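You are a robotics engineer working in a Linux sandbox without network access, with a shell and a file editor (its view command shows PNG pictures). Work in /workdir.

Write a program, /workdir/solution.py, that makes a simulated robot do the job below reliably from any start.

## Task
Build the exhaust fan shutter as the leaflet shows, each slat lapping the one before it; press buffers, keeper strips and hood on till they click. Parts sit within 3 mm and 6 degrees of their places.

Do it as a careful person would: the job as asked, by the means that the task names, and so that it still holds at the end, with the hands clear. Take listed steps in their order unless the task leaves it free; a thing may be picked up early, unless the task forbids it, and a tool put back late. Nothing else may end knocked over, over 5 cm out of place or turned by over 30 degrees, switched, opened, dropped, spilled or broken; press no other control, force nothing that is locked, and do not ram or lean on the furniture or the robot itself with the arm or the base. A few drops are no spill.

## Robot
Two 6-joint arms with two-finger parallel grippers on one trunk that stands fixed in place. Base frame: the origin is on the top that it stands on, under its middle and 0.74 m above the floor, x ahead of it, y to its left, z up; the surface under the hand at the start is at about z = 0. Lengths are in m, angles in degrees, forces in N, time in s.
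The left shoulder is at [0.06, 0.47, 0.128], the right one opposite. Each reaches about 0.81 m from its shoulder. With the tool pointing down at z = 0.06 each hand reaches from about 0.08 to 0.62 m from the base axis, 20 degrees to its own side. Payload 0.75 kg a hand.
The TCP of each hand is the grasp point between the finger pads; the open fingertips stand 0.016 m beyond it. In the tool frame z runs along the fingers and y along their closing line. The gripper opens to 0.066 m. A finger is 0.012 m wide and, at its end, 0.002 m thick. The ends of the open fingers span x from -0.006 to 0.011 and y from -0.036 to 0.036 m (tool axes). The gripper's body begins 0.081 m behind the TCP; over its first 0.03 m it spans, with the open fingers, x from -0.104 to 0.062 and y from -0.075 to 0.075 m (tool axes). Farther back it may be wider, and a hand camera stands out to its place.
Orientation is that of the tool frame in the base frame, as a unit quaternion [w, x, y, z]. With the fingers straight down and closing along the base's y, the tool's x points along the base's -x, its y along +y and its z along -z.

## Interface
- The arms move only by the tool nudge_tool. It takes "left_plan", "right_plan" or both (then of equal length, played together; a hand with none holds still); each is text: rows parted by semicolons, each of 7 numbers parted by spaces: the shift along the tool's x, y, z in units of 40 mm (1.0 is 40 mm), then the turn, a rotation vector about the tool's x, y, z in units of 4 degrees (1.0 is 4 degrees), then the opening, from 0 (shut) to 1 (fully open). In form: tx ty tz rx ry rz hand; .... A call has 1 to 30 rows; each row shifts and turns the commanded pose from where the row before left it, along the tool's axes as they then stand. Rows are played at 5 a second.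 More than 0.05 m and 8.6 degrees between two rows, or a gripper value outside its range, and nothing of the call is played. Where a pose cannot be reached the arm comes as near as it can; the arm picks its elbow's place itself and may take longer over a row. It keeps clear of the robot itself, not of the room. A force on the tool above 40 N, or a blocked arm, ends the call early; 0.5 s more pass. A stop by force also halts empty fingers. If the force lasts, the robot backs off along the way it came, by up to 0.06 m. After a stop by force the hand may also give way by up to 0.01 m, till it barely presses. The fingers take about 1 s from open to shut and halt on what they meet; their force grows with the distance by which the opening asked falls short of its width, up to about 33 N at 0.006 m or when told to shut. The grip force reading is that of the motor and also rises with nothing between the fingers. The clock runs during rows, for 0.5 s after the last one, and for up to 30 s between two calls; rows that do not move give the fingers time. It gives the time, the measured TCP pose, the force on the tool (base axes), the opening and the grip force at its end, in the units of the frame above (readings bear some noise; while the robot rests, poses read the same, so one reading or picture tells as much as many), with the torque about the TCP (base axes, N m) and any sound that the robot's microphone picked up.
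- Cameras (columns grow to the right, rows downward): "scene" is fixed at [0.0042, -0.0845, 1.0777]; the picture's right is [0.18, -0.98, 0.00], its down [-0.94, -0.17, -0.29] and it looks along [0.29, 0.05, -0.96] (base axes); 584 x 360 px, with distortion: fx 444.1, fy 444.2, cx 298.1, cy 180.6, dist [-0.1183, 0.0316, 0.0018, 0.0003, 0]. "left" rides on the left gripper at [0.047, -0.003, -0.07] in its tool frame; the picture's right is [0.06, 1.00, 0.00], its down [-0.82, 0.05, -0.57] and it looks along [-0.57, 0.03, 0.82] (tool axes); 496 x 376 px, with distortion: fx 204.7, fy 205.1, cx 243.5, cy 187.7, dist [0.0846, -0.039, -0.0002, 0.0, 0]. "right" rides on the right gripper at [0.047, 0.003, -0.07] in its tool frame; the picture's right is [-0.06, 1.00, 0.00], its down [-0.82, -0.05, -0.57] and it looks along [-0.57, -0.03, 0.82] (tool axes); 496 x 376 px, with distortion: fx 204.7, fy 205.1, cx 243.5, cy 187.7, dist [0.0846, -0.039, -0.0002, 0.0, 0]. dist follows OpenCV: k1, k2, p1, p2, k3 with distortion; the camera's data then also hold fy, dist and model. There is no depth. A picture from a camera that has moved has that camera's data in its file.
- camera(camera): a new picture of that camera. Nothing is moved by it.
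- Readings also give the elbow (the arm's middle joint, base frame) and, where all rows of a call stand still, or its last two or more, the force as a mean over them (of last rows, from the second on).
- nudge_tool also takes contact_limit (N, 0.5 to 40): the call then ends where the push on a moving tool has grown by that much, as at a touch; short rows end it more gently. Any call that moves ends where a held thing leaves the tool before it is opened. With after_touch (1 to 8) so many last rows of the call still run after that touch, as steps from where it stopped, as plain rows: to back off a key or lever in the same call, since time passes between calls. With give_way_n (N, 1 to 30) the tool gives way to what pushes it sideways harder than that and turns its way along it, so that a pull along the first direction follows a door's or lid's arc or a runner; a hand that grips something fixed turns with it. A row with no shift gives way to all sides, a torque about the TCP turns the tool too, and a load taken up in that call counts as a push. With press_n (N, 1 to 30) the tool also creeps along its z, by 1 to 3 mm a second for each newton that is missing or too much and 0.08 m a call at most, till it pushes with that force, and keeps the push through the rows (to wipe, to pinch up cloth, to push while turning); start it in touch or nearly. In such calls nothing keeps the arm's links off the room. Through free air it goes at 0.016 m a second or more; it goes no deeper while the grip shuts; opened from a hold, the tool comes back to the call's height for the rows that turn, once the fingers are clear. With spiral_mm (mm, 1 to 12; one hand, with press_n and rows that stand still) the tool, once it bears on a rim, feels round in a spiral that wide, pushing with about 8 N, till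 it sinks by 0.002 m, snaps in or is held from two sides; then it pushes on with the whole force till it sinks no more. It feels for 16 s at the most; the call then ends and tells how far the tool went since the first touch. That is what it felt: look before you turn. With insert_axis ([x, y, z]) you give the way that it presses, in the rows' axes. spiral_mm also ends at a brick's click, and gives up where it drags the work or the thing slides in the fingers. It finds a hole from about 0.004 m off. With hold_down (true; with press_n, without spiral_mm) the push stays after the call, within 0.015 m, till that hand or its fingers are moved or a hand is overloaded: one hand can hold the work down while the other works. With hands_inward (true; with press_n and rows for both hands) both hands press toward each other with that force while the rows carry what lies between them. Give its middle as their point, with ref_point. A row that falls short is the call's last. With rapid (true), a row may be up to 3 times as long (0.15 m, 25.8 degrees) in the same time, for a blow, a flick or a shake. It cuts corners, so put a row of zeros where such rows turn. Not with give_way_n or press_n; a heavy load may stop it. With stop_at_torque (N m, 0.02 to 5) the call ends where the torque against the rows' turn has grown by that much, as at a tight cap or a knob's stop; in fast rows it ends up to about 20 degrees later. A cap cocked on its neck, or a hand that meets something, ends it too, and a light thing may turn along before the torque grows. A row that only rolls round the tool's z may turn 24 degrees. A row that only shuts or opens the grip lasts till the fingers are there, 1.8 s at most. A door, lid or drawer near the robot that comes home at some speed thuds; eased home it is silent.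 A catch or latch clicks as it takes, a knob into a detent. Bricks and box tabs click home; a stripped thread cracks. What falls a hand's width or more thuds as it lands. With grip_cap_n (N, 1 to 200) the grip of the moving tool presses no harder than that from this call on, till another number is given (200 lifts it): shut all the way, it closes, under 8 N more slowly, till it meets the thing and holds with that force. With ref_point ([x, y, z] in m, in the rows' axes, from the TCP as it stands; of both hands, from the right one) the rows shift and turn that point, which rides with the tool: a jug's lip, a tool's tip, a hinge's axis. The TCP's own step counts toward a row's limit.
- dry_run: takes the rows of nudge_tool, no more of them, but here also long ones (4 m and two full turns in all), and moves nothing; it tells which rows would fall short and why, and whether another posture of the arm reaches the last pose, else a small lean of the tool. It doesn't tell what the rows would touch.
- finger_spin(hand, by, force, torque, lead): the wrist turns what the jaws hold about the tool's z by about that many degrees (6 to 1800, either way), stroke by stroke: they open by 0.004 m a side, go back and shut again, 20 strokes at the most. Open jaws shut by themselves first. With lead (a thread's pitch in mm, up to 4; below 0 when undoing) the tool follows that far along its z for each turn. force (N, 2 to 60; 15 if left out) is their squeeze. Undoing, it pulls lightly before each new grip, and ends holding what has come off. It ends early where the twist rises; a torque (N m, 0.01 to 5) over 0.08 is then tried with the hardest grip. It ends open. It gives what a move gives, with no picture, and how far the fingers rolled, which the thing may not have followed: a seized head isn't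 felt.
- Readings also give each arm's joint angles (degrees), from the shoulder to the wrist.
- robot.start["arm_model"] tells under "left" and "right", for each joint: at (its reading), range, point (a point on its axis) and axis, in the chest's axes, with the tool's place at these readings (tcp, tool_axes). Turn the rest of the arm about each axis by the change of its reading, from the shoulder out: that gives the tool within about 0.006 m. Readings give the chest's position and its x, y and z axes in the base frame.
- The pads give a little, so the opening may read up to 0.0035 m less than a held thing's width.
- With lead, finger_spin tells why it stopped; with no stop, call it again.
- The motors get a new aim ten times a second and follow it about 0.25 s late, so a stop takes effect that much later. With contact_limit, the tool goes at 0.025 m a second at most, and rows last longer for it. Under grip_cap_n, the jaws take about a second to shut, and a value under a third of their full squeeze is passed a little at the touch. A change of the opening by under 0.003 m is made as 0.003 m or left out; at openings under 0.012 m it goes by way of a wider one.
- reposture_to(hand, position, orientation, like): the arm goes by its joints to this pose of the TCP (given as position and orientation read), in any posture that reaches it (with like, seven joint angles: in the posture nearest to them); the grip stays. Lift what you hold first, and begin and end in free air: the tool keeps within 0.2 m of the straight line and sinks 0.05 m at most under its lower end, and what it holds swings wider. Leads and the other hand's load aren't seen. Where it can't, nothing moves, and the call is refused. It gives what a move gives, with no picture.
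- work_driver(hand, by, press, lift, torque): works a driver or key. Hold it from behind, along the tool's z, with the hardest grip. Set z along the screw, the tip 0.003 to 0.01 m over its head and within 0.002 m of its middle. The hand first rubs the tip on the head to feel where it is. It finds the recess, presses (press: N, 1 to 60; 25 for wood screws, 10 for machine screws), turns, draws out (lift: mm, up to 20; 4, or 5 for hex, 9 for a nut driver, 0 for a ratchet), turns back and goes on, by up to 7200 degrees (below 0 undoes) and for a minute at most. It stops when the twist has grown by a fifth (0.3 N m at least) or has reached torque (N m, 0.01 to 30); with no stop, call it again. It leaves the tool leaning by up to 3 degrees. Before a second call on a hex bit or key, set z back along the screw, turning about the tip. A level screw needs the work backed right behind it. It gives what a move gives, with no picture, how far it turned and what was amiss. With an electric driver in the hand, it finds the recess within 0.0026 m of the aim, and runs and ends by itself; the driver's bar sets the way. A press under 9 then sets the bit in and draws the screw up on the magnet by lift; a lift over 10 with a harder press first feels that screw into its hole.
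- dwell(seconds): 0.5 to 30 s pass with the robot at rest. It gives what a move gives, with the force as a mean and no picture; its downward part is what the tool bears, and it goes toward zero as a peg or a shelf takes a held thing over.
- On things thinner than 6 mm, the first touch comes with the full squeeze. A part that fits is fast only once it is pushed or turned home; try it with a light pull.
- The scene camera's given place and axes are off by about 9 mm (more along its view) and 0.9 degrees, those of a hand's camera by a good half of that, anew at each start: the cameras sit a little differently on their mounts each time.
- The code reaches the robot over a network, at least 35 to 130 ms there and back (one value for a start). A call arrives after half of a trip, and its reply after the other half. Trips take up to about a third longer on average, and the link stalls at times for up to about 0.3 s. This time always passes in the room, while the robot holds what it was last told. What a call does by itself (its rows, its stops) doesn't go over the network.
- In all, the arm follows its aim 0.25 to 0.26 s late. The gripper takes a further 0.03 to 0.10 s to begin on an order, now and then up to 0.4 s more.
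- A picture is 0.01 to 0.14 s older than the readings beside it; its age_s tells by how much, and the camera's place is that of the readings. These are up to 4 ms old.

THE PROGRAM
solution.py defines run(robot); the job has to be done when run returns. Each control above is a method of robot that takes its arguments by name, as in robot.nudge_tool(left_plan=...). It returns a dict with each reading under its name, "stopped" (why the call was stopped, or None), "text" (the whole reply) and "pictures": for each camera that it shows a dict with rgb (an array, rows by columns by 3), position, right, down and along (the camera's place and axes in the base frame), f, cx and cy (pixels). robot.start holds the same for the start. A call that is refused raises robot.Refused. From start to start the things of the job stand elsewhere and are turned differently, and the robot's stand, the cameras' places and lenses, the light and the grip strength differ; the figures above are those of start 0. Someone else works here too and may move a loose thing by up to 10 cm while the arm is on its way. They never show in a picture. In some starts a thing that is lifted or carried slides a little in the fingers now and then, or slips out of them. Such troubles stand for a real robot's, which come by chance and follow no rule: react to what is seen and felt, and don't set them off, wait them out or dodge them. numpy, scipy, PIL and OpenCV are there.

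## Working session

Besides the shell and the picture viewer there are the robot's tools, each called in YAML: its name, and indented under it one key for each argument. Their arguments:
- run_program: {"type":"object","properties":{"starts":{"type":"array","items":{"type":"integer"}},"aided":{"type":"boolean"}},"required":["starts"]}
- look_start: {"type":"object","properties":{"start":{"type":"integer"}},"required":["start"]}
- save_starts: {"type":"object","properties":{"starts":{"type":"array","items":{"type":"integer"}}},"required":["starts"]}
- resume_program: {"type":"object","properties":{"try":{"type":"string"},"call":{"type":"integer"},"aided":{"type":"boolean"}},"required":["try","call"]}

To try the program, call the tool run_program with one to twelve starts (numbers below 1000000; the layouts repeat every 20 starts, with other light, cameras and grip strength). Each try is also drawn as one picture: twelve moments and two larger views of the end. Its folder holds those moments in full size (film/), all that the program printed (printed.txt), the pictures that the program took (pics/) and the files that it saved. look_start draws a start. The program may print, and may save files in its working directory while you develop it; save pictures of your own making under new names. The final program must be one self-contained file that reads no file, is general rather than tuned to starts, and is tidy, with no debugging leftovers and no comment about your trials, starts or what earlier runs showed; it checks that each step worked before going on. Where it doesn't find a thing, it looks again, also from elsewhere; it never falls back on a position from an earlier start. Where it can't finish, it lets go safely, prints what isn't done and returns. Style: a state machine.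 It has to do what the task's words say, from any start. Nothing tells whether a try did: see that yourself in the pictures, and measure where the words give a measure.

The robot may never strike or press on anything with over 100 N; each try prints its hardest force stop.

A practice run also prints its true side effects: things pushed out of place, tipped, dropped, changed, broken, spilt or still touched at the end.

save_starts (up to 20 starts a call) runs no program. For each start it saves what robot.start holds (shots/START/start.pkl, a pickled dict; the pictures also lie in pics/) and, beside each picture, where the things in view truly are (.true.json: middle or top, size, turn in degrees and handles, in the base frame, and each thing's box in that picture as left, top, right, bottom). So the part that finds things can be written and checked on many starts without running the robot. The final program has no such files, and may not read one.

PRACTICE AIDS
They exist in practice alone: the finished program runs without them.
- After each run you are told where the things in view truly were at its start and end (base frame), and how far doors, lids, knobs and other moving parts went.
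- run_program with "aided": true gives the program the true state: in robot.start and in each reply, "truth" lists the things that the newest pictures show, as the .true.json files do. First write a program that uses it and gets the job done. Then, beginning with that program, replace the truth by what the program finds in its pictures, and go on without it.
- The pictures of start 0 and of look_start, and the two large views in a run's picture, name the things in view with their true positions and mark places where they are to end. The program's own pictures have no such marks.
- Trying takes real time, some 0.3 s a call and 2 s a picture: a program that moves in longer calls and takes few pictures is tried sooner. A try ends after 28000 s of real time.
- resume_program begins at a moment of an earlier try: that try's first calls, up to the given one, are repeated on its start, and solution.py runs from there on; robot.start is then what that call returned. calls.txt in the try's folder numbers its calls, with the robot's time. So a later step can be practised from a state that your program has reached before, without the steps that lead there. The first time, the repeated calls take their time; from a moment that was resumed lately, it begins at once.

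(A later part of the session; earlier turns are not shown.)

```bash
cd /workdir && cat src/plan.py && cat t72.py
```

```text
from src.scene import *

HEADROOM = 0.032
FRAME_HOME = np.array([0.275, 0.045, 180])
LEANS = (0, 10, -10, 20, -20, 28, -28, 35, -40)
ROLLS = (0, 7, -7, 14, -14, 22, -22)
PAD_GIVE = 1.1 * MM


def cheapest(options, extra):
    """Of some (cost, item), the one that costs least with extra(item) added, which is dear to reckon."""
    best = np.inf, None
    for cost, item in sorted(options, key=lambda option: option[0]):
        if cost >= best[0]:
            break
        best = min(best, (cost + extra(item), item), key=lambda option: option[0])
    return best


def within_reach(hand, T):
    """T, or else the nearest pose toward the shoulder that the hand reaches."""
    inward = unit((hand.shoulder - T[:3, 3]) * (1, 1, 0))
    return min((pose(p=way * inward) @ T for way in np.arange(0, 0.07, 0.01)), key=lambda T: hand.joints_for(T) is None)


def slant(T):
    return angle(T[:3, 2], -Z)


class Grasp:
    """A way to grip a part from above, with the camera looking along the handle."""

    def __init__(self, handle, way, offset, lean, roll, swivel):
        self.handle, self.way, self.offset, self.lean, self.roll, self.swivel = handle, way, offset, lean, roll, swivel

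    def at(self, P):
        """The tool's pose for a part at P, the part's width between the fingers, and the way up from there."""
        axis = self.way * P[:3, :3] @ self.handle.axis
        across = turn(Z, self.swivel) @ unit(np.cross(-Z, axis))
        upright = np.c_[np.cross(across, -Z), across, -Z] @ turn(X, self.roll)
        across, up, R = upright[:, 1], -upright[:, 2], upright @ turn(Y, self.lean)
        section = apply(P, self.handle.section) + self.offset * axis
        side, height = section @ across, section @ up
        widest = min(height[side > side.max() - 2.5 * MM].max(), height[side < side.min() + 2.5 * MM].max())
        tips = min(height.min() + self.handle.clear, widest - self.handle.bite) + 5 * MM * abs(R[:, 0] @ up)
        pinch = min(height.mean(), tips + 6 * MM)
        touch = section.mean(0) + across * ((side.max() + side.min()) / 2 - side.mean()) + up * (pinch - height.mean())
        return pose(R, touch + R[:, 2] * (tips - pinch) / (R[:, 2] @ up) - R @ FINGERTIPS[0]), np.ptp(side), up

    def skew(self, kind, P):
        """The cost of pads that meet a part askew: a block turns flat against them, but a slat is flipped."""
        T, width, up = self.at(P)
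        if kind is not SLAT:
            return (kind in STRIPS) * max(0, np.degrees(np.arccos(np.abs(T[:3, 1] @ P[:3, :3]).max().clip(0, 1))) - 14) / 6
        side, height = np.array([T[:3, 1], up]) @ apply(P, self.handle.section).T
        one, other = height[side > side.max() - 2.5 * MM], height[side < side.min() + 2.5 * MM]
        return max(0, np.degrees(max(one.min() - other.max(), other.min() - one.max()) / width) - 7) / 3


def grasps(kind, P):
    """The grasps of a part at P, each with its cost."""
    leans, rolls = LEANS[:9 if kind is BUFFER else 7], ROLLS[:7 if kind in STRIPS and tilt(P) > 4 else 1]
    swivels = (0, 16, -16) if kind is BUFFER and 45 < tilt(P) < 135 else (0,)
    return [(abs(lean) / 15 + abs(roll) / 24 + abs(swivel) / 3 + 0.25 * rank
             + 1.5 * (offset > 0.05 or kind is FRAME and handle is not kind.handles[0]), Grasp(handle, way, offset, lean, roll, swivel))
            for handle in kind.handles if abs(P[2, :3] @ handle.axis) < 0.55
            for way, (rank, offset), lean, roll, swivel in itertools.product((1, -1), enumerate(handle.offsets), leans, rolls, swivels)]


def squared(kind, held):
    """A part's pose in the tool once the pads have turned it flat against them, if it is nearly so."""
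    facing = held[:3, np.abs(held[1, :3]).argmax()]
    if kind is BUFFER and abs(held[1, 2]) < 0.7:
        facing = unit(Y - held[1, 2] * held[:3, 2])
    facing = facing * np.sign(facing[1])
    if angle(facing, Y) > (25 if kind in (KEEPER, HOOD) else 18):
        return held
    pads = pose(p=FINGERTIPS[0] - 3 * MM * Z)
    return pads @ pose(rot(np.cross(facing, Y))) @ inv(pads) @ held


def unrest(kind, P):
    """How far a part that is let go at P is from standing: 0 if it stands, more if it will lie, most on its head."""
    if kind is not BUFFER:
        return min(angle(P[2, :3], R[2]) / 10 + 4 * (R[2, 2] < 0.9) for R, _ in kind.rests)
    return min(abs(tilt(P) - rest) / 12 + rest / 10 + 19 * (abs(tilt(P) - rest) > 28) for rest in (0, 90, 180))


class Planner:
    """Chooses the poses of the hands."""

    def __init__(self, scene, hands):
        self.scene, self.hands, self.failed = scene, hands, []
        self.blocked = 0  # how often the fingers have met something on their way down to this part

    def effort(self, hand, T, opening, margin=0.0):
        """The cost of a pose: for an awkward posture, for coming near things, and for having failed before."""
        cost, fingers = hand.strain(T), apply(T, finger_points(opening))
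        if cost == np.inf or self.scene.elbow_room(np.vstack([fingers, apply(T, BODY_POINTS)])).min() < -5 * MM:
            return np.inf
        tops = CLUTTER_TOP + 5 * MM * min(self.blocked, 2), 0
        maybe, surely = (np.clip(margin + 1 * MM - self.scene.room(fingers, clutter), 0, 6 * MM) for clutter in tops)
        body = margin + 8 * MM - self.scene.room(apply(T, BODY_POINTS))
        again = sum(4 * np.exp(-np.sum((gap(T, other) / np.repeat([0.012, 0.3], 3)) ** 2)) for other in self.failed)
        return cost + (maybe.sum() + 2 * np.maximum(surely - 2 * MM, 0).sum()) / (10 * MM) + max(body.max(), 0) / (3 * MM) + again

    def vantage(self, hand, corners, azimuth, dip=22):
        """A pose from which a hand's camera sees some corners, looking about that way and `dip` degrees off straight down."""
        def stand(option):
            swing, tip, aim, roll, distance = option
            R = turn(Z, azimuth + swing) @ turn(X, roll) @ DOWN @ turn(Y, aim - dip - tip)
            return pose(R, corners.mean(0) - R @ (turn(Y, -aim) @ Z * distance + hand.mount[:3, 3]))

        def extra(option):
            T = stand(option)
            hidden = 12 * np.mean(~hand.blank.shows(hand.blank.project(apply(inv(T @ hand.mount), corners))))
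            return hidden + self.effort(hand, T, FULL_OPENING, 0.025)

        options = itertools.product((0, 20, -20, 45, -45, 90, -90, 180), (0, 15, -15), (18, 27), (0, 20, -20), np.arange(0.13, 0.29, 0.03))
        cost, best = cheapest([(abs(o[0]) / 40 + abs(o[1]) / 15 + abs(o[3]) / 15 + o[4] / 0.07, o) for o in options], extra)
        note("  vantage", hand.side, cost, best)  #DEV
        if cost > 14:
            raise Trouble("there is no place to look from")
        return stand(best)

    def route(self, hand, T, load):
        """The joint angles of a way to T that stays high and clear of the tall things, with some points of a load."""
        points = np.vstack([BODY_POINTS, finger_points(FULL_OPENING), load])
        height = self.scene.assembly.corners[:, 2].max() + HEADROOM
        first, last = (within_reach(hand, raised(P, max(0, height - apply(P, points)[:, 2].min()))) for P in (hand.T, T))
        wanted = min(0.025, *(self.scene.elbow_room(apply(P, points)).min() - 2 * MM for P in (hand.T, T)))
        hubs = [(x, P[1, 3], max(first[2, 3], last[2, 3]) + lift) for lift in (0, 0.05) for x in (0.28, 0.22, 0.34) for P in (last, first)]

        def aloft(q):
            high = hand.joints_for(raised(hand.tool(q), max(0, height - apply(hand.tool(q), points)[:, 2].min())), q)
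            return q if high is None else high

        best, up = (-np.inf, None), hand.way(hand.q, [first])
        for stops in [[]] + [[pose(P[:3, :3], hub) for P in (first, last)] for hub in hubs]:
            over = [aloft(q) for q in hand.way(up[-1], stops + [last])]
            way = up[1:] + over[1:] + hand.path(over[-1], T, STRIDE)
            swept = np.vstack([apply(hand.tool(q), points) for q in way])
            room = min(self.scene.elbow_room(swept).min(), min(map(hand.foot_room, way)) + wanted + 2 * MM)
            best = max(best, (room, way), key=lambda option: option[0])
            if room > wanted:
                break
        return best[1]

    def frame_sites(self):
        """The best few places for the frame, each with its cost: on bare mat, where both hands reach all of it."""
        space, sites = self.scene.open_space(), []
        for shift in itertools.product(np.arange(-30, 41, 10) * MM, np.arange(-30, 41, 5) * MM, (0, -6, 6)):
            x, y, yaw = FRAME_HOME + shift
            site = pose(turn(Z, yaw), (x, y, 0))
            under = apply(site, footprint(FRAME.size[:2] / 2))
            cramped = max(0, 0.014 - space[self.scene.cells(under)].min()) / (2 * MM)
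            sites.append((self.remoteness(site) + cramped + 60 * max(0, np.mean(self.scene.ground(under) > 4 * MM) - 0.02), site))
        return sorted(sites, key=lambda site: site[0])[:6]

    @staticmethod
    def remoteness(T):
        """How far a frame at T is from where the hands reach it best; up to 1 is near enough."""
        return np.linalg.norm(np.r_[T[:2, 3] - FRAME_HOME[:2], wrap(heading(T) - FRAME_HOME[2])] / (0.016, 0.018, 12))

    def delivery(self, hand, kind, held, width, goals):
        """The cheapest of some (cost, pose) to which a hand can bring a part."""
        def extra(P):
            T = P @ inv(held)
            return hand.strain(raised(T, 0.05)) + (hand.strain(T) + hand.burden(T, P) if kind is FRAME else self.effort(hand, T, width + 3 * MM))

        return cheapest([(cost + 0.1 * max(0, slant(P @ inv(held)) - 22), P) for cost, P in goals if slant(P @ inv(held)) < 38], extra)

    @staticmethod
    def detour(kind, held):
        """The cost of a grip that cannot deliver: the part has to be handed over or set down first."""
        if kind is not BUFFER and slant(held) > 60:
            return 8 + 4 * ramp(abs(held[0, 3]), 0.045, 0.02) + max(0, slant(held) - 145) / 5
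        return 12 + min(unrest(kind, pose(DOWN @ turn(Y, lean)) @ held) for lean in LEANS)

    def pick(self, kind, P, goals):
        """The hand, grasp and opening with which to pick up a part at P. If it is hemmed in, getting it out comes first."""
        def extra(option):
            hand, grasp, spare = option
            T, width, _ = grasp.at(P)
            cost = self.effort(hand, T, width + spare) + hand.strain(raised(T, 0.08 if kind is FRAME else 0.06))
            cost += hand.burden(T, P) if kind is FRAME else 0
            if cost == np.inf:
                return cost
            if kind is FRAME and (end := hand.joints_for(goals[0][1] @ inv(P) @ T)) is not None:
                cost += abs(end - hand.joints_for(T))[5] / np.pi
            helds = [squared(kind, inv(T) @ P)] + [inv(T) @ P] * (kind is SLAT)
            onward = max(min(self.delivery(hand, kind, held, width, goals)[0], self.detour(kind, held)) for held in helds)
            return cost + onward / (1 + self.blocked)

        options = [(cost + grasp.skew(kind, P), grasp) for cost, grasp in grasps(kind, P)]
        options = [(cost + narrow, (hand, grasp, spare)) for cost, grasp in options for hand in self.hands
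                   for narrow, spare in ((0, 0.013), (0.8, 0.007))]
        cost, best = cheapest(options, extra)
        if best is None:
            raise Trouble(f"the {kind.name} is out of reach")
        note("  pick", best[0].side, cost, best[1].way, best[1].offset, best[1].lean, best[1].roll, best[1].swivel, best[2])  #DEV
        return best

    def righting(self, P):
        """The cost of the easiest grip from which a buffer that falls over from P can be stood up."""
        along = unit(P[:3, 2] * (1, 1, 0) + 1e-3 * X)
        lying = pose(np.c_[Z, np.cross(along, Z), along], apply(P, BUFFER.middle) - BUFFER.middle[2] * along)
        grips = [Grasp(BUFFER.handles[-1], way, 0, 28 * way, 0, 0).at(lying)[0] for way in (1, -1)]
        return min([8] + [self.effort(hand, T, 0.025) + hand.strain(raised(T, 0.08)) for T in grips for hand in self.hands])

    def parking(self, hand, kind, held, width, helper):
        """A pose in which to set a part down on bare ground, upright if it can be, where `helper` reaches it."""
        outline = footprint(kind.size[:2] / 2 + (0.03 if kind is BUFFER else 0.012))
        points = np.vstack([apply(held, kind.shape.corners), finger_points(width)])
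        stances = [(unrest(kind, pose(R) @ held), R) for lean in LEANS for roll in (0, 6, -6) for R in [DOWN @ turn(X, roll) @ turn(Y, lean)]]
        stances = sorted(stances, key=lambda stance: stance[0])[:3]
        options = []
        for spot in grid((0.14, -0.42), (0.47, 0.43), 0.025).reshape(-1, 2):
            reach = np.linalg.norm(spot - helper.shoulder[:2])
            away = np.linalg.norm(spot - hand.T[:2, 3]) / 0.2 + 8 * ramp(reach, 0.48, 0.66) + 8 * ramp(reach, 0.3, 0.2) + 4 * ramp(spot[0], 0.22, 0.14)
            away += 4 * ramp(self.scene.leaflet_room(np.r_[spot, 0][None])[0], 0.15, 0.05)
            for yaw in range(0, 360, 30):
                under = apply(pose(turn(Z, yaw), np.r_[spot, 0]), outline)
                heights = self.scene.ground(under)
                level = min(np.median(heights), BOARD_TOP)
                # The boards carry cradles that the chart does not show.
                rough = (7 if kind is BUFFER else 3) * ramp(level, 0, BOARD_TOP) + 30 * np.mean((np.abs(heights - level) > 3 * MM) | self.scene.over_frame(under, 0.1 * self.scene.frame_lost))
                for cost, R in stances:
                    R = turn(Z, yaw) @ R
                    T = pose(R, np.r_[spot - (R @ apply(held, kind.middle))[:2], level - (points @ R[2]).min()])
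                    options.append((cost + away + rough, T))

        def extra(T):
            cost = self.effort(hand, raised(T, 1 * MM), width + 0.008) + hand.strain(raised(T, 0.05))
            return cost + self.righting(T @ held) if kind is BUFFER and cost < np.inf and tilt(T @ held) > 28 else cost

        cost, T = cheapest(options, extra)
        note("  parking", cost, T)  #DEV
        if T is None:
            raise Trouble(f"there is nowhere to set the {kind.name} down")
        return T

    def poke(self, point, along):
        """A hand and a pose in which its shut fingertips touch a point, lying across a part that runs `along` that heading."""
        options = []
        for yaw, lean, roll in itertools.product((90, -90, 45, -45, 135, -135), (0, 8, -8, 16, -16, 24, -24), (0, 10, -10)):
            R = turn(Z, along + yaw) @ DOWN @ turn(Y, lean) @ turn(X, roll)
            T = pose(R, point - R @ (FINGERTIPS[0] - np.sign(lean) * 3 * MM * X))
            options += [(abs(abs(yaw) - 90) / 45 + abs(lean) / 8 + abs(roll) / 8, (hand, T)) for hand in self.hands]
        best = cheapest(options, lambda o: self.effort(o[0], raised(o[1], 4 * MM), 0) + o[0].strain(raised(o[1], 0.04)))[1]
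        if best is None:
            raise Trouble("a peg is out of reach")
        return best

    def meeting(self, giver, held, taker, kind, goals):
        """Where the giver is to hold out a part, and the taker's pose in the part's axes."""
        fingers = apply(inv(held), finger_points(0.04))
        takes = []
        for cost, grasp in grasps(kind, np.eye(4)):
            G, width, _ = grasp.at(np.eye(4))
            apart = np.linalg.norm(apply(G, finger_points(width + 0.014))[:, None] - fingers, axis=2).min()
            cost += 8 * ramp(apart, 0.035, 0.01) + max(0, angle(G[:3, 2], held[2, :3]) - 120) / 5
            takes.append((cost + min(self.delivery(taker, kind, inv(G), width, goals)[0], 10), G))
        options = []
        for cost, G in sorted(takes, key=lambda take: take[0])[:4]:
            # Both hands slant down toward the part, each from its own side.
            down, across = unit(G[:3, 2] + held[2, :3] + 1e-3 * X), unit(G[:3, 2] - held[2, :3]) * -np.sign(taker.shoulder[1])
            level = DOWN @ np.linalg.inv(np.c_[unit(np.cross(across, down)), across, np.cross(unit(np.cross(across, down)), across)])
            for x, y, z, yaw, roll in itertools.product((0.25, 0.32), (-0.16, -0.08, 0, 0.08, 0.16), (0.13, 0.18), range(-40, 41, 20), (0, 12, -12)):
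                P = pose(turn(Z, yaw) @ turn(X, roll) @ level, (x, y, z))
                low = ramp(apply(P, kind.corners)[:, 2].min(), 0.09, 0.06)
                options.append((cost + abs(roll) / 12 + abs(yaw) / 40 + 10 * (z - 0.13) + 9 * low + self.scene.over_frame(P[:3, 3]), (P, G)))

        def extra(option):
            P, G = option
            return (self.effort(giver, P @ inv(held), FULL_OPENING) + giver.strain(P @ inv(held) @ pose(p=-0.07 * Z))
                    + self.effort(taker, P @ G, FULL_OPENING) + taker.strain(P @ G @ pose(p=-0.09 * Z)))

        cost, best = cheapest(options, extra)
        note("  meeting", cost, best)  #DEV
        if best is None:
            raise Trouble("the hands cannot meet")
        return best
from harness import *
import glob
for n,b in(('0249',0),('0292',0),('0314',1),('0367',2),('0409',2),('0434',3)):
    job,_=load(glob.glob(f'runs/042_start414/ck/{n}_pick.pkl')[0]); job.plan.blocked=b; t=time.time()
    h,g,s=job.plan.pick(BUFFER,job.part.T,job.goals()); T,w,_=g.at(job.part.T)
    print(n,b,'closing heading',round(np.degrees(np.arctan2(T[1,1],T[0,1]))),'axis',job.part.T[:3,2].round(2),'effort',job.plan.effort(h,T,w+s),round(time.time()-t,1))
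job,_=load('runs/042_start414/ck/0314_pick.pkl'); s=job.scene
G=s.ground(np.c_[s.spots.reshape(-1,2),np.zeros(s.mat.size)]).reshape(s.mat.shape)
im=cv2.applyColorMap((G/0.025*255).astype(np.uint8),cv2.COLORMAP_JET); c=s.cells(job.part.T[None,:3,3]); cv2.circle(im,(int(c[1][0]),int(c[0][0])),2,(255,255,255),-1)
cv2.imwrite('v/m.png',cv2.resize(im[::-1,::-1],None,fx=3,fy=3,interpolation=0))
job,_=load('runs/042_start414/ck/0231_set_down.pkl'); job.plan.blocked=0
job.plan.parking(job.hand,BUFFER,job.held,job.hand.width,job.hand)
```

```bash
cd /workdir && cat src/job.py
```

```text
from src.plan import *

REST = np.array([0.24, 0.34, 0.17])
SURVEY = np.array([(0.19, 0.1, 0.25), (0.33, 0.1, 0.25), (0.42, 0.29, 0.25), (0.28, 0.29, 0.25), (0.15, 0.29, 0.25)])
# The ways in which a part may have slid between the pads.
SLIDES = [placed(x, 0, z, turn(Y, pitch)) for x in (0, -5, 5) for z in (0, 4, 8, 12) for pitch in (0, -4, 4, -8, 8)]
PRESS_LIMIT = {BUFFER: 26, KEEPER: 35, HOOD: 34}
FRAME_SAG = 0.015
MOST_POKES = 3
MOST_SETBACKS = 10
MOST_SET_DOWNS = 8


class Job:
    """The state machine. Each state does one step, checks it, and returns the next state."""

    def __init__(self, robot):
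        self.hands = [Hand(robot, side) for side in ("left", "right")]
        self.world = World(self.hands)
        self.scene = Scene(self.world)
        self.plan = Planner(self.scene, self.hands)
        self.hand = self.hands[1]  # the hand at work; the other one rests
        self.kind = FRAME  # what is being handled
        self.part, self.held, self.target = None, None, None  # its place, its pose in the tool, its seat in the frame
        self.askew = False  # whether it hangs in the fingers in some unknown way
        self.released = False  # whether it has been let go on its seat
        self.site = 0  # how remote the frame was when both hands last looked at it
        self.views, self.visited, self.hint, self.overview = [], [], None, None
        self.surveys = self.misses = self.setbacks = self.set_downs = self.pokes = 0

    def run(self, state="begin"):
        while state != "done":
            note("STATE", state, self)  #DEV
            try:
                state = getattr(self, state)()
            except Exception as trouble:
                print(f"{self.kind.name}, {state}: {trouble}")
                note("TRACE", trouble)  #DEV
                self.setbacks += 1
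                state = "done" if state == "give_up" else "recover" if self.setbacks <= MOST_SETBACKS else "give_up"

    @property
    def seat(self):
        return SEATS[len(self.scene.seated)]

    @property
    def clicked(self):
        return len(self.kind.pegs) > 0 and sum(hand.clicks for hand in self.hands) > 0

    # ---- moving and looking

    def other(self, hand):
        return self.hands[1 - self.hands.index(hand)]

    def travel(self, hand, T):
        load = np.zeros((0, 3))
        if hand is self.hand and self.held is not None:
            load = apply(self.held, self.kind.corners)
            if self.askew:
                load = np.vstack([load, FINGERTIPS + np.linalg.norm(load - FINGERTIPS, axis=1).max() * Z])
            elif self.kind is FRAME:
                load = np.vstack([load, load + FRAME_SAG * Z])
        try:
            hand.follow(self.plan.route(hand, T, load))
        except Trouble:
            self.plan.failed.append(T)
            raise

    def rest(self, hand):
        self.travel(hand, pose(DOWN, REST * hand.mirror))

    def use(self, hand):
        if self.hand is not hand:
            self.rest(self.hand)
        self.hand = hand

    def look_at(self, hand, corners, azimuth, dip=22):
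        self.use(hand)
        hand.opening = FULL_OPENING
        self.travel(hand, self.plan.vantage(hand, corners, azimuth, dip))
        view = hand.look()
        self.scene.chart(view)
        return view

    def goals(self):
        """The poses, each with a cost, to which the thing in hand is to go."""
        if self.kind is FRAME:
            return self.plan.frame_sites()
        return [(0, self.scene.frame.T @ self.seat.release @ twin) for twin in self.kind.twins]

    def remember(self, P):
        """Notes that the part is likely to be found at about P."""
        point = apply(P, self.kind.middle)
        self.hint = Lead(self.kind, np.r_[point[:2], 0.012], heading(P))

    # ---- finding

    def begin(self):
        self.rest(self.other(self.hand))
        return "survey"

    def survey(self):
        self.views, self.visited = [], []
        swing = turn(Z, (0, 50, -50)[self.surveys % 3])
        self.surveys += 1
        for hand in (self.hand, self.other(self.hand)):
            self.use(hand)
            hand.opening = FULL_OPENING
            for point in SURVEY:
                T = pose(swing @ DOWN, point * hand.mirror)
                if self.plan.effort(hand, T, FULL_OPENING) < 3:
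                    self.travel(hand, T)
                    self.views.append(self.scene.discount(hand.look()))
        self.scene.chart_anew(self.views)
        return "find"

    def leads(self):
        found = [lead for view in self.views for lead in self.scene.loose_leads(view, self.kind)]
        spent = [lead.point for lead in self.visited if lead.kind is self.kind]
        kept = []
        for lead in sorted(found, key=lambda lead: -lead.score):
            if all(np.linalg.norm(lead.point[:2] - point[:2]) > 0.022 for point in spent + [other.point for other in kept]):
                kept.append(lead)
        note("  leads", [(round(float(lead.score), 2), lead.point[:2].round(3).tolist()) for lead in kept[:7]])  #DEV
        return kept[:3 + 2 * self.misses]

    def changes(self):
        """Leads on and round the frame, from what has changed there since the overview."""
        earlier, frame = self.overview
        hand = earlier.stance.body
        self.use(hand)
        hand.opening = FULL_OPENING
        self.travel(hand, hand.tool(earlier.stance.q))
        view = hand.look()
        self.scene.sight_frame(view)
        self.scene.discount(view).keep_changes(earlier, frame.T @ inv(self.scene.frame.T), 0.025)
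        found = leads(view, self.kind, self.kind.shape, self.scene.leaflet_room, foot=0.025)
        found = [lead for lead in found if self.scene.near_frame(self.kind, lead.point)]
        note("  changes", [(round(float(lead.score), 2), lead.point[:2].round(3).tolist(), lead.yaw) for lead in found], view)  #DEV
        return found[:2 + self.misses]

    def find(self):
        if self.scene.frame_lost or self.kind is not FRAME and self.plan.remoteness(self.scene.frame.T) > max(self.site + 1, 3):
            self.kind, self.hint, self.overview, self.scene.frame, self.scene.frame_misses = FRAME, None, None, None, 0
            return "survey"
        strayed = self.overview and (self.misses or self.setbacks and self.hint and self.scene.near_frame(self.kind, self.hint.point))
        for lead in (self.changes() if strayed and self.kind is not FRAME else []) + [self.hint] * bool(self.hint) + self.leads():
            self.visited.append(lead)
            self.hint = None
            self.part = self.examine(lead)
            if self.part:
                for view in self.views:
                    view.fill(view.free, apply(inv(view.camera) @ self.part.T, self.kind.outline(3 * MM)), 0)
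                self.misses = 0
                return "calibrate" if self.kind is FRAME else self.judge(inv(self.scene.frame.T) @ self.part.T) or "pick"
        self.views, self.misses = [], self.misses + 1
        raise Trouble("not found")

    def examine(self, lead):
        """Looks at a lead from two to four sides. Returns the place of the part, if it is one."""
        kind, lax = lead.kind, 1 + min(self.misses, 2)
        views, (score, T) = ([lead.view], self.scene.first_guess(lead.view, lead, lax)) if lead.fresh else ([], (0, None))
        hand = min(self.hands, key=lambda hand: np.linalg.norm(lead.point - hand.shoulder))
        along = wrap(2 * lead.yaw) / 2
        for azimuth, dip in ((along - 90 * np.sign(along + 0.1), 22), (along, 22), (along + 20, 45), (along + 160, 45)):
            outline = apply(pose(turn(Z, lead.yaw), lead.point), (kind.outline(0.012) - kind.middle) * (1, 1, 0.7))
            view = self.scene.discount(self.look_at(hand, outline, azimuth, dip))
            near = self.scene.loose_leads(view, kind, lead.point)
            if not near and not self.scene.near_frame(kind, lead.point):
                return None
            seen = min(near, key=lambda other: np.linalg.norm(other.point - lead.point) - 0.1 * other.score, default=lead)
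            alone, anew = self.scene.first_guess(view, seen, lax)
            views = [view] + views
            guesses = self.scene.weigh(views, kind, [anew] if T is None else [anew, T] if alone > score else [T, anew])
            if guesses[0][0] < alone - 0.15 and not (lead.fresh and score > 0.7):
                views, guesses = [view], self.scene.weigh([view], kind, [anew])
            score, T = guesses[0]
            note("  examine", kind.name, seen.score, seen.yaw, alone, [round(100 * g[0]) for g in guesses], "TRUE", kind, T, view)  #DEV
            astray = np.linalg.norm(seen.point - lead.point) > 0.03 and len(views) == 1
            point, yaw = (apply(T, kind.middle), heading(T)) if score > 0.6 else (seen.point, seen.yaw)
            lead = Lead(kind, point, yaw, view=lead.view)
            clear = all(score > rival + 0.04 for rival, other in guesses if unlike(kind, T, other))
            if score < 0.45 and not astray or len(views) > 1 and (score < 0.55 or clear and (score > 0.8 or len(views) > 2)):
                break
        if score < 0.62:
            return None
        if kind is SLAT and score < 0.8:
            hood = self.scene.first_guess(view, Lead(HOOD, point, yaw), 1)[1]
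            if self.scene.weigh(views, HOOD, [hood])[0][0] > score + 0.07:
                return None
        place = self.scene.adopt(views, kind, T)
        return self.find_hole(hand, place, views) if kind is BUFFER else place

    def find_hole(self, hand, place, views):
        """Tells a buffer's hollow end from its closed one. Returns its place with z toward the closed end."""
        votes = sum(hole_vote(view, self.world.expect(view, place)[0]) for view in views)
        for end, dip in ((1, 50), (-1, 50), (1, 35), (-1, 35)):
            outward = end * place.T[:3, 2]
            if abs(votes) < 0.9 and outward[2] > -0.7:
                side = (np.degrees(np.arctan2(-outward[1], -outward[0])), dip) if outward[2] < 0.7 else (heading(hand.T) + 180, dip - 30)
                view = self.look_at(hand, apply(place.T, 2 * BUFFER.corners - BUFFER.middle), *side)
                if self.scene.sight(view, BUFFER, place):
                    votes += hole_vote(view, self.world.expect(view, place)[0])
        note("  hollow", votes)  #DEV
        return resting(BUFFER, place.T[:3, :3] @ turn(X, 180), apply(place.T, BUFFER.middle), 1) if votes > 0 else place

    def calibrate(self):
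        """Both hands look at the frame from several sides, which tells each arm's errors."""
        self.scene.frame, views = self.part, []
        for hand in (self.hand, self.other(self.hand)):
            for azimuth in (-50, 50) if self.set_downs or self.scene.seated else (0, -80, 80, -150):
                views.append(self.look_at(hand, apply(self.scene.frame.T, FRAME.corners * (0.8, 0.8, 1)), azimuth * hand.mirror[1]))
                if not self.scene.sight_frame(views[-1]):
                    self.views, self.scene.frame = [], None
                    raise Trouble("the frame is not where it was")
        self.scene.chart_anew(self.views + views)
        self.part = self.scene.frame
        if leaning(FRAME, self.part.T):
            return "pick"
        self.site = self.plan.remoteness(self.part.T)
        if self.site > (3 if self.scene.seated else 1) and self.set_downs < 3:
            if self.site > self.plan.remoteness(self.plan.frame_sites()[0][1]) + 0.7:
                return "pick"
        self.kind, self.set_downs = self.seat.kind, 0
        return "check" if self.released else "find"

    def next_part(self):
        for hand in self.hands:
            hand.clicks = 0
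        self.setbacks = self.set_downs = self.pokes = 0
        self.released, self.hint, self.plan.failed, self.plan.blocked = False, None, [], 0
        if len(self.scene.seated) == len(SEATS):
            self.rest(self.hand)
            return "done"
        self.kind = self.seat.kind
        view = self.look_at(self.hand, apply(self.scene.frame.T, FRAME.corners), heading(self.hand.T) + 180, 10)
        self.overview = (view, self.scene.frame) if self.scene.sight_frame(view) else None
        return "find"

    # ---- handling

    def close_on(self, hand, width):
        hand.grip(0)
        note("  grip", hand.width * 1e3, width * 1e3)  #DEV
        if not width - 7 * MM < hand.width < width + 3 * MM:
            raise Trouble("the fingers did not close on it as they should")

    def see_held(self, view, guesses, doubt):
        """Finds from a view how the part sits in the fingers."""
        hand, kind = self.hand, self.kind
        if hand.width < 4 * MM:
            raise Trouble("it has left the fingers")
        into, riders = inv(hand.mount), self.scene.riders if kind is FRAME else []
        if kind is BUFFER:
            # One picture tells too little about so small a thing: it is taken to sit as before, unless it has plainly slid.
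            doubt = np.diag(np.r_[0.5 * MM, 0.3 * MM, 0.7 * MM, np.radians([0.4, 1.5, 0.4])] ** 2)
        cov = both(into[:3, :3]) @ doubt @ both(into[:3, :3].T)
        fit = max((view.fit(kind.shape, into @ guess, cov, riders, 0.72) for guess in guesses), key=worth)
        note("  held", view, kind, fit, into @ guesses[0])  #DEV
        if worth(fit) < 0.85:
            slides = [slide for slide in SLIDES if kind is not BUFFER or slide[2, 3] < 5 * MM]
            slid = max((view.refine(kind.shape, into @ slide @ guesses[0], cov, riders, np.zeros(6)) for slide in slides), key=worth)
            slid = slid and view.fit(kind.shape, slid.T, cov, riders)
            if worth(slid) < 0.7:
                slid = max(slid, view.fit(kind.shape, into @ guesses[0], 9 * cov, riders, 0.72), key=worth)
            if worth(slid) > worth(fit) + (0.1 if kind is BUFFER else 0.06):
                fit = slid
                note("  slid", view, kind, fit, into @ guesses[0])  #DEV
        if fit and worth(fit) < 0.76 and kind in (SLAT, HOOD):
            flips = [pose(p=kind.middle) @ pose(turn(axis, 180)) @ pose(p=-kind.middle) for axis in (X, Y, Z)]
            flipped = max((view.fit(kind.shape, fit.T @ flip, 9 * cov, riders, 0.72) for flip in flips), key=worth)
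            if worth(flipped) > worth(fit) + 0.12:
                fit = flipped
                note("  flipped", view, kind, fit, into @ guesses[0])  #DEV
        self.askew = worth(fit) < 0.6
        if self.askew:
            raise Trouble("it does not sit in the fingers as it should")
        self.held = hand.mount @ fit.T

    def pick(self):
        kind, part = self.kind, self.part
        hand, grasp, spare = self.plan.pick(kind, part.T, self.goals())
        self.remember(part.T)
        self.use(hand)
        hand.opening = FULL_OPENING
        T, width, up = grasp.at(part.T)
        above = pose(p=up * (np.ptp(kind.corners @ part.T[:3, :3].T @ up) + 2 * MM))
        self.plan.failed.append(T)
        self.travel(hand, raised(above @ T, 0.02))
        if not self.scene.sight(hand.look(), kind, part, 0.6):
            self.views, self.hint = [], None
            raise Trouble("it is not where it was")
        T, width, up = grasp.at(part.T)
        hand.opening = min(width + spare, FULL_OPENING)
        hand.move(above @ T, step=0.012)
        hand.settle(above @ T, FINGERTIPS, (1, 2), 3)
        short = hand.lower(T, FINGERTIPS, 1, 4 * MM, up)
        if short > min(grasp.handle.clear + grasp.handle.bite, 8 * MM):
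            self.plan.blocked += 1
            raise Trouble("something is in the fingers' way")
        if short > 0.7 * MM:
            hand.relax()
        lying = inv(hand.T) @ part.T
        lying[1, 3] = (inv(T) @ part.T)[1, 3]
        self.close_on(hand, width)
        self.held, self.askew, self.pokes, gripped = squared(kind, lying), False, 0, hand.T
        hand.move(raised(gripped, 0.055), step=0.012)
        try:
            self.see_held(hand.look(), [self.held, lying], spread(1.5, 2, 3, 2) if kind is not FRAME else spread(3, 6, 3, 2))
        except Trouble:
            if self.askew:
                self.lay_down(gripped)
            raise
        self.plan.failed.pop()
        self.plan.blocked = 0
        return "route"

    def route(self):
        cost, goal = self.plan.delivery(self.hand, self.kind, self.held, self.hand.width, self.goals())
        detour = self.plan.detour(self.kind, self.held)
        note("  route", cost, detour)  #DEV
        if self.kind is FRAME:
            self.target = goal if cost < detour else None
            return "set_down"
        if cost > detour:
            return "hand_over" if self.kind is not BUFFER and slant(self.held) > 60 else "set_down"
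        self.target = inv(self.scene.frame.T) @ goal
        return "insert"

    def let_go(self, spare, bearing=0):
        hand = self.hand
        self.remember(hand.T @ self.held)
        hand.relax(bearing)
        self.held = None
        hand.grip(hand.width + PAD_GIVE + spare)
        hand.back_off(0.03)

    def lay_down(self, T):
        hand = self.hand
        hand.move(raised(T, 0.012), step=0.008)
        hand.lower(raised(T, -5 * MM), FINGERTIPS, 2, 2.5 * MM)
        hand.move(raised(hand.T, 0.6 * MM), step=0.008, free=False)
        self.let_go(0.008)

    def park(self):
        """Sets the thing in hand down: the frame at its site, a part on bare ground."""
        hand, kind = self.hand, self.kind
        if kind is FRAME:
            T = (self.part.T if self.target is None else self.target) @ inv(squared(kind, self.held))
            self.scene.frame = None
        else:
            helper = self.other(hand) if slant(self.held) < 40 and (self.setbacks + self.set_downs) % 2 else hand
            T = self.plan.parking(hand, kind, self.held, hand.width, helper)
            self.plan.failed.append(T)
        self.travel(hand, raised(T, 0.05 if self.askew else 0.03))
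        self.lay_down(T)

    def set_down(self):
        self.set_downs += 1
        self.park()
        return "find" if self.set_downs <= MOST_SET_DOWNS else "give_up"

    def hand_over(self):
        giver, taker, kind = self.hand, self.other(self.hand), self.kind
        P, G = self.plan.meeting(giver, self.held, taker, kind, self.goals())
        self.travel(giver, P @ inv(self.held))
        self.plan.failed.append(giver.T)
        self.see_held(giver.look(), [self.held], spread(1, 1, 1.5, 1.5))
        part = Place(giver.T @ self.held, spread(3, 3, 1.5, 1.5))
        width = np.ptp(kind.handles[0].section[:, 1])
        taker.opening = FULL_OPENING
        self.travel(taker, part.T @ G @ pose(p=-0.09 * Z))
        taker.move(part.T @ G @ pose(p=-0.05 * Z), step=0.015)
        view = taker.look()
        reach = giver.width / 2 / MM + 16
        fingers = Shape([box(-16, 18, -reach, reach, -60, 17, "")])
        if not self.scene.sight(view, kind, part, 0.55, [(fingers, inv(view.camera) @ giver.T)]):
            raise Trouble("the other hand does not see it")
        taker.opening = width + 0.016
        taker.move(part.T @ G, step=0.008)
        taker.settle(part.T @ G, FINGERTIPS, (1, 1), 4)
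        held = inv(taker.T) @ part.T
        self.close_on(taker, width)
        self.hand, self.held = taker, held
        self.withdraw(giver)
        self.see_held(taker.look(), [self.held], spread(2, 2, 3, 3))
        return "route"

    def withdraw(self, hand):
        hand.grip(hand.width + 0.014)
        hand.back_off(0.07)
        self.rest(hand)

    # ---- building

    def see_both(self, doubt):
        """One picture tells how the part sits in the fingers and where the frame is. Returns how far its ends are off the seat."""
        view = self.hand.look()
        self.see_held(view, [self.held], doubt)
        if not self.scene.sight_frame(view, [(self.kind.shape, inv(self.hand.mount) @ self.held)]):
            raise Trouble("the frame is not where it was")
        off = apply(inv(self.scene.frame.T) @ self.hand.T @ self.held, self.kind.ends) - apply(self.target, self.kind.ends)
        note("  off", (off * 1e3).round(1).tolist())  #DEV
        return off

    def over_seat(self, height, shift=(0, 0)):
        return self.scene.frame.T @ pose(p=np.r_[shift, height]) @ self.target @ inv(self.held)

    def insert(self):
        hand, kind, hover = self.hand, self.kind, self.kind.entry + 2.5 * MM
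        steady, loose = spread(1, 1, 1, 1), spread(1.5, 1.5, 3, 1.5)
        aside = {SCREEN: 0.05, KEEPER: 0.03, HOOD: 0.03}.get(kind, 0) * self.target[:2, 1]
        aside *= -np.sign(aside @ self.target[:2, 3])
        self.travel(hand, min((self.over_seat(kind.entry + 0.03, side * aside) for side in (1, -1, 0)), key=hand.strain))
        self.see_both(loose)
        hand.move(self.over_seat(kind.entry + 0.02), step=0.015)
        for shift in np.array([(0, 0), (0, 0), (0.7, 0.7), (-0.7, -0.7), (0.7, -0.7), (-0.7, 0.7)]) * MM:
            hand.move(self.over_seat(hover + 0.5 * MM, shift), step=0.008)
            for _ in range(3):
                hand.settle(self.over_seat(hover, shift), apply(self.held, kind.ends), (kind.play / 2, 1), 6)
                off = self.see_both(steady)[:, :2] - shift
                if hand.force[2] > TOUCH - 2:
                    hover += 3 * MM
                elif np.abs(off).max() < 0.7 * kind.play * MM:
                    break
            for height in (kind.entry - 7 * MM, 0) if kind is SCREEN else (0,):
                stride = (3 if kind is SCREEN and not height else 2) * MM
                hand.lower(self.over_seat(height, shift), apply(self.held, kind.ends), kind.play / 2, stride)
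                self.scene.touch_frame()
                off = self.see_both(loose)
                highest, widest = (kind.entry - 2.5 * MM, 2.5 * MM) if len(kind.pegs) else (height + 3.5 * MM, 4 * MM)
                if off[:, 2].max() > highest or np.abs(off[:, :2]).max() > widest:
                    break
            else:
                return "release"
            hand.move(raised(hand.T, kind.entry + 2 * MM - height), step=0.004)
        raise Trouble("it does not go in")

    def press(self, limit):
        """Bears down harder and harder, until a click is heard."""
        hand, force, start = self.hand, 12, self.hand.T[:3, 3]
        for _ in range(7):
            hand.push(-force * Z, 6)
            note("      press", force, hand.force, hand.T[:3, 3] * 1e3)  #DEV
            if self.clicked or np.linalg.norm(hand.force) > limit - 2.5 or np.linalg.norm(hand.T[:3, 3] - start) > 0.011:
                break
            force += min(8, limit - np.linalg.norm(hand.force))

    def release(self):
        self.released = True
        if len(self.kind.pegs):
            self.press(PRESS_LIMIT[self.kind])
        self.let_go(3.5 * MM, 5 * bool(len(self.kind.pegs)))
        return "check"

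    def check(self):
        """Looks at the part on its seat."""
        kind, T = self.kind, self.seat.T
        self.scene.touch_frame()
        for azimuth in (0, 90):
            outline = apply(self.scene.frame.T @ T, kind.outline(0.015))
            view = self.look_at(self.hand, outline, heading(self.hand.T) + 180 + azimuth)
            if self.scene.sight_frame(view, [(kind.shape, inv(view.camera) @ self.scene.frame.T @ T)]):
                frame = self.world.expect(view, self.scene.frame)[0]
                axes = both(view.camera[:3, :3].T)
                fit = view.fit(kind.shape, frame @ T, axes @ spread(1.5, 1.5, 1, 1) @ axes.T, [(self.scene.assembly, frame)])
                note("  seated", view, kind, fit, frame @ T)  #DEV
                state = self.judge(T if self.clicked else inv(frame) @ fit.T if worth(fit) > 0.6 else None)
                if state:
                    return state
        self.released = self.scene.frame_lost
        raise Trouble("it is not on its seat")

    def judge(self, found):
        """The next state for a part that is found at a pose in the frame's axes. None if it is not on its seat."""
        if found is None:
            return None
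        kind = self.kind
        T = min((self.seat.T @ twin for twin in kind.twins), key=lambda T: np.linalg.norm(gap(found, T)[3:]))
        off = apply(found, kind.ends) - apply(T, kind.ends)
        note("  check", (off * 1e3).round(1).tolist(), tilt(inv(T) @ found), self.clicked)  #DEV
        if np.abs(off[:, :2]).max() > 3 * MM or tilt(inv(T) @ found) > 15:
            return None
        if off[:, 2].max() > (kind.entry - 1.5 * MM if len(kind.pegs) else 4.5 * MM):
            return None
        if len(kind.pegs) and not self.clicked:
            self.part, self.target = Place(self.scene.frame.T @ found, spread(1, 1, 1, 1)), T
            return "press_home" if self.pokes < MOST_POKES else "turn_over" if kind is KEEPER else None
        self.scene.add_seated(kind, T)
        return "next_part"

    def press_home(self):
        """Presses the part with the shut fingertips: in its middle or over one of its pegs, in turn."""
        kind = self.kind
        spots = apply(self.part.T, np.vstack([kind.pegs.mean(0), kind.pegs]))
        self.released, self.pokes = True, self.pokes + 1
        hand, T = self.plan.poke(spots[(self.pokes - 1) % len(spots)], heading(self.part.T))
        self.use(hand)
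        hand.opening = 0
        self.travel(hand, raised(T, 0.012))
        hand.settle(raised(T, 5 * MM), FINGERTIPS, (0.7, 2), 4)
        hand.lower(raised(T, -2 * MM), FINGERTIPS, 0.7)
        self.press(min(PRESS_LIMIT[kind] + 3 * self.pokes, 37))
        hand.relax()
        hand.back_off(0.015)
        return "check"

    def turn_over(self):
        """A keeper strip looks the same from both faces but clicks only face up: one that will not click is taken as face down."""
        self.part = Place(self.scene.frame.T @ self.target @ placed(0, 0, 12, turn(X, 180)), spread(1, 1, 1, 1))
        self.released, self.setbacks = False, self.setbacks + 1
        return "pick" if self.setbacks <= MOST_SETBACKS else "give_up"

    # ---- setbacks

    def recover(self):
        """Backs the hands out of whatever went wrong, and chooses where to go on."""
        hand, other = self.hand, self.other(self.hand)
        hand.relax()
        if np.linalg.norm(other.T[:3, 3] - REST * other.mirror) > 0.03:
            self.withdraw(other)
        if self.held is not None and (hand.width < 4 * MM or self.released or self.clicked):
            self.remember(hand.T @ self.held)
            self.held = None
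        if self.held is None and 4 * MM < hand.width > hand.opening + 2 * MM:
            hand.grip(hand.width + 0.005)
        hand.back_off(max(0.01, 0.09 - hand.T[2, 3]))
        if self.kind is FRAME:
            self.scene.frame = self.target = None
        if self.held is not None:
            return "route" if self.setbacks % 2 and not self.askew and not self.scene.frame_lost else "set_down"
        if self.kind is not FRAME and (self.released or self.clicked) and not self.scene.frame_lost:
            return "check"
        return "find" if self.views or self.hint else "survey"

    def give_up(self):
        print("Not done: " + ", ".join(seat.kind.name for seat in SEATS[len(self.scene.seated):]))
        self.recover()
        if self.held is not None:
            self.park()
        self.rest(self.hand)
        return "done"


def run(robot):
    Job(robot).run()
```

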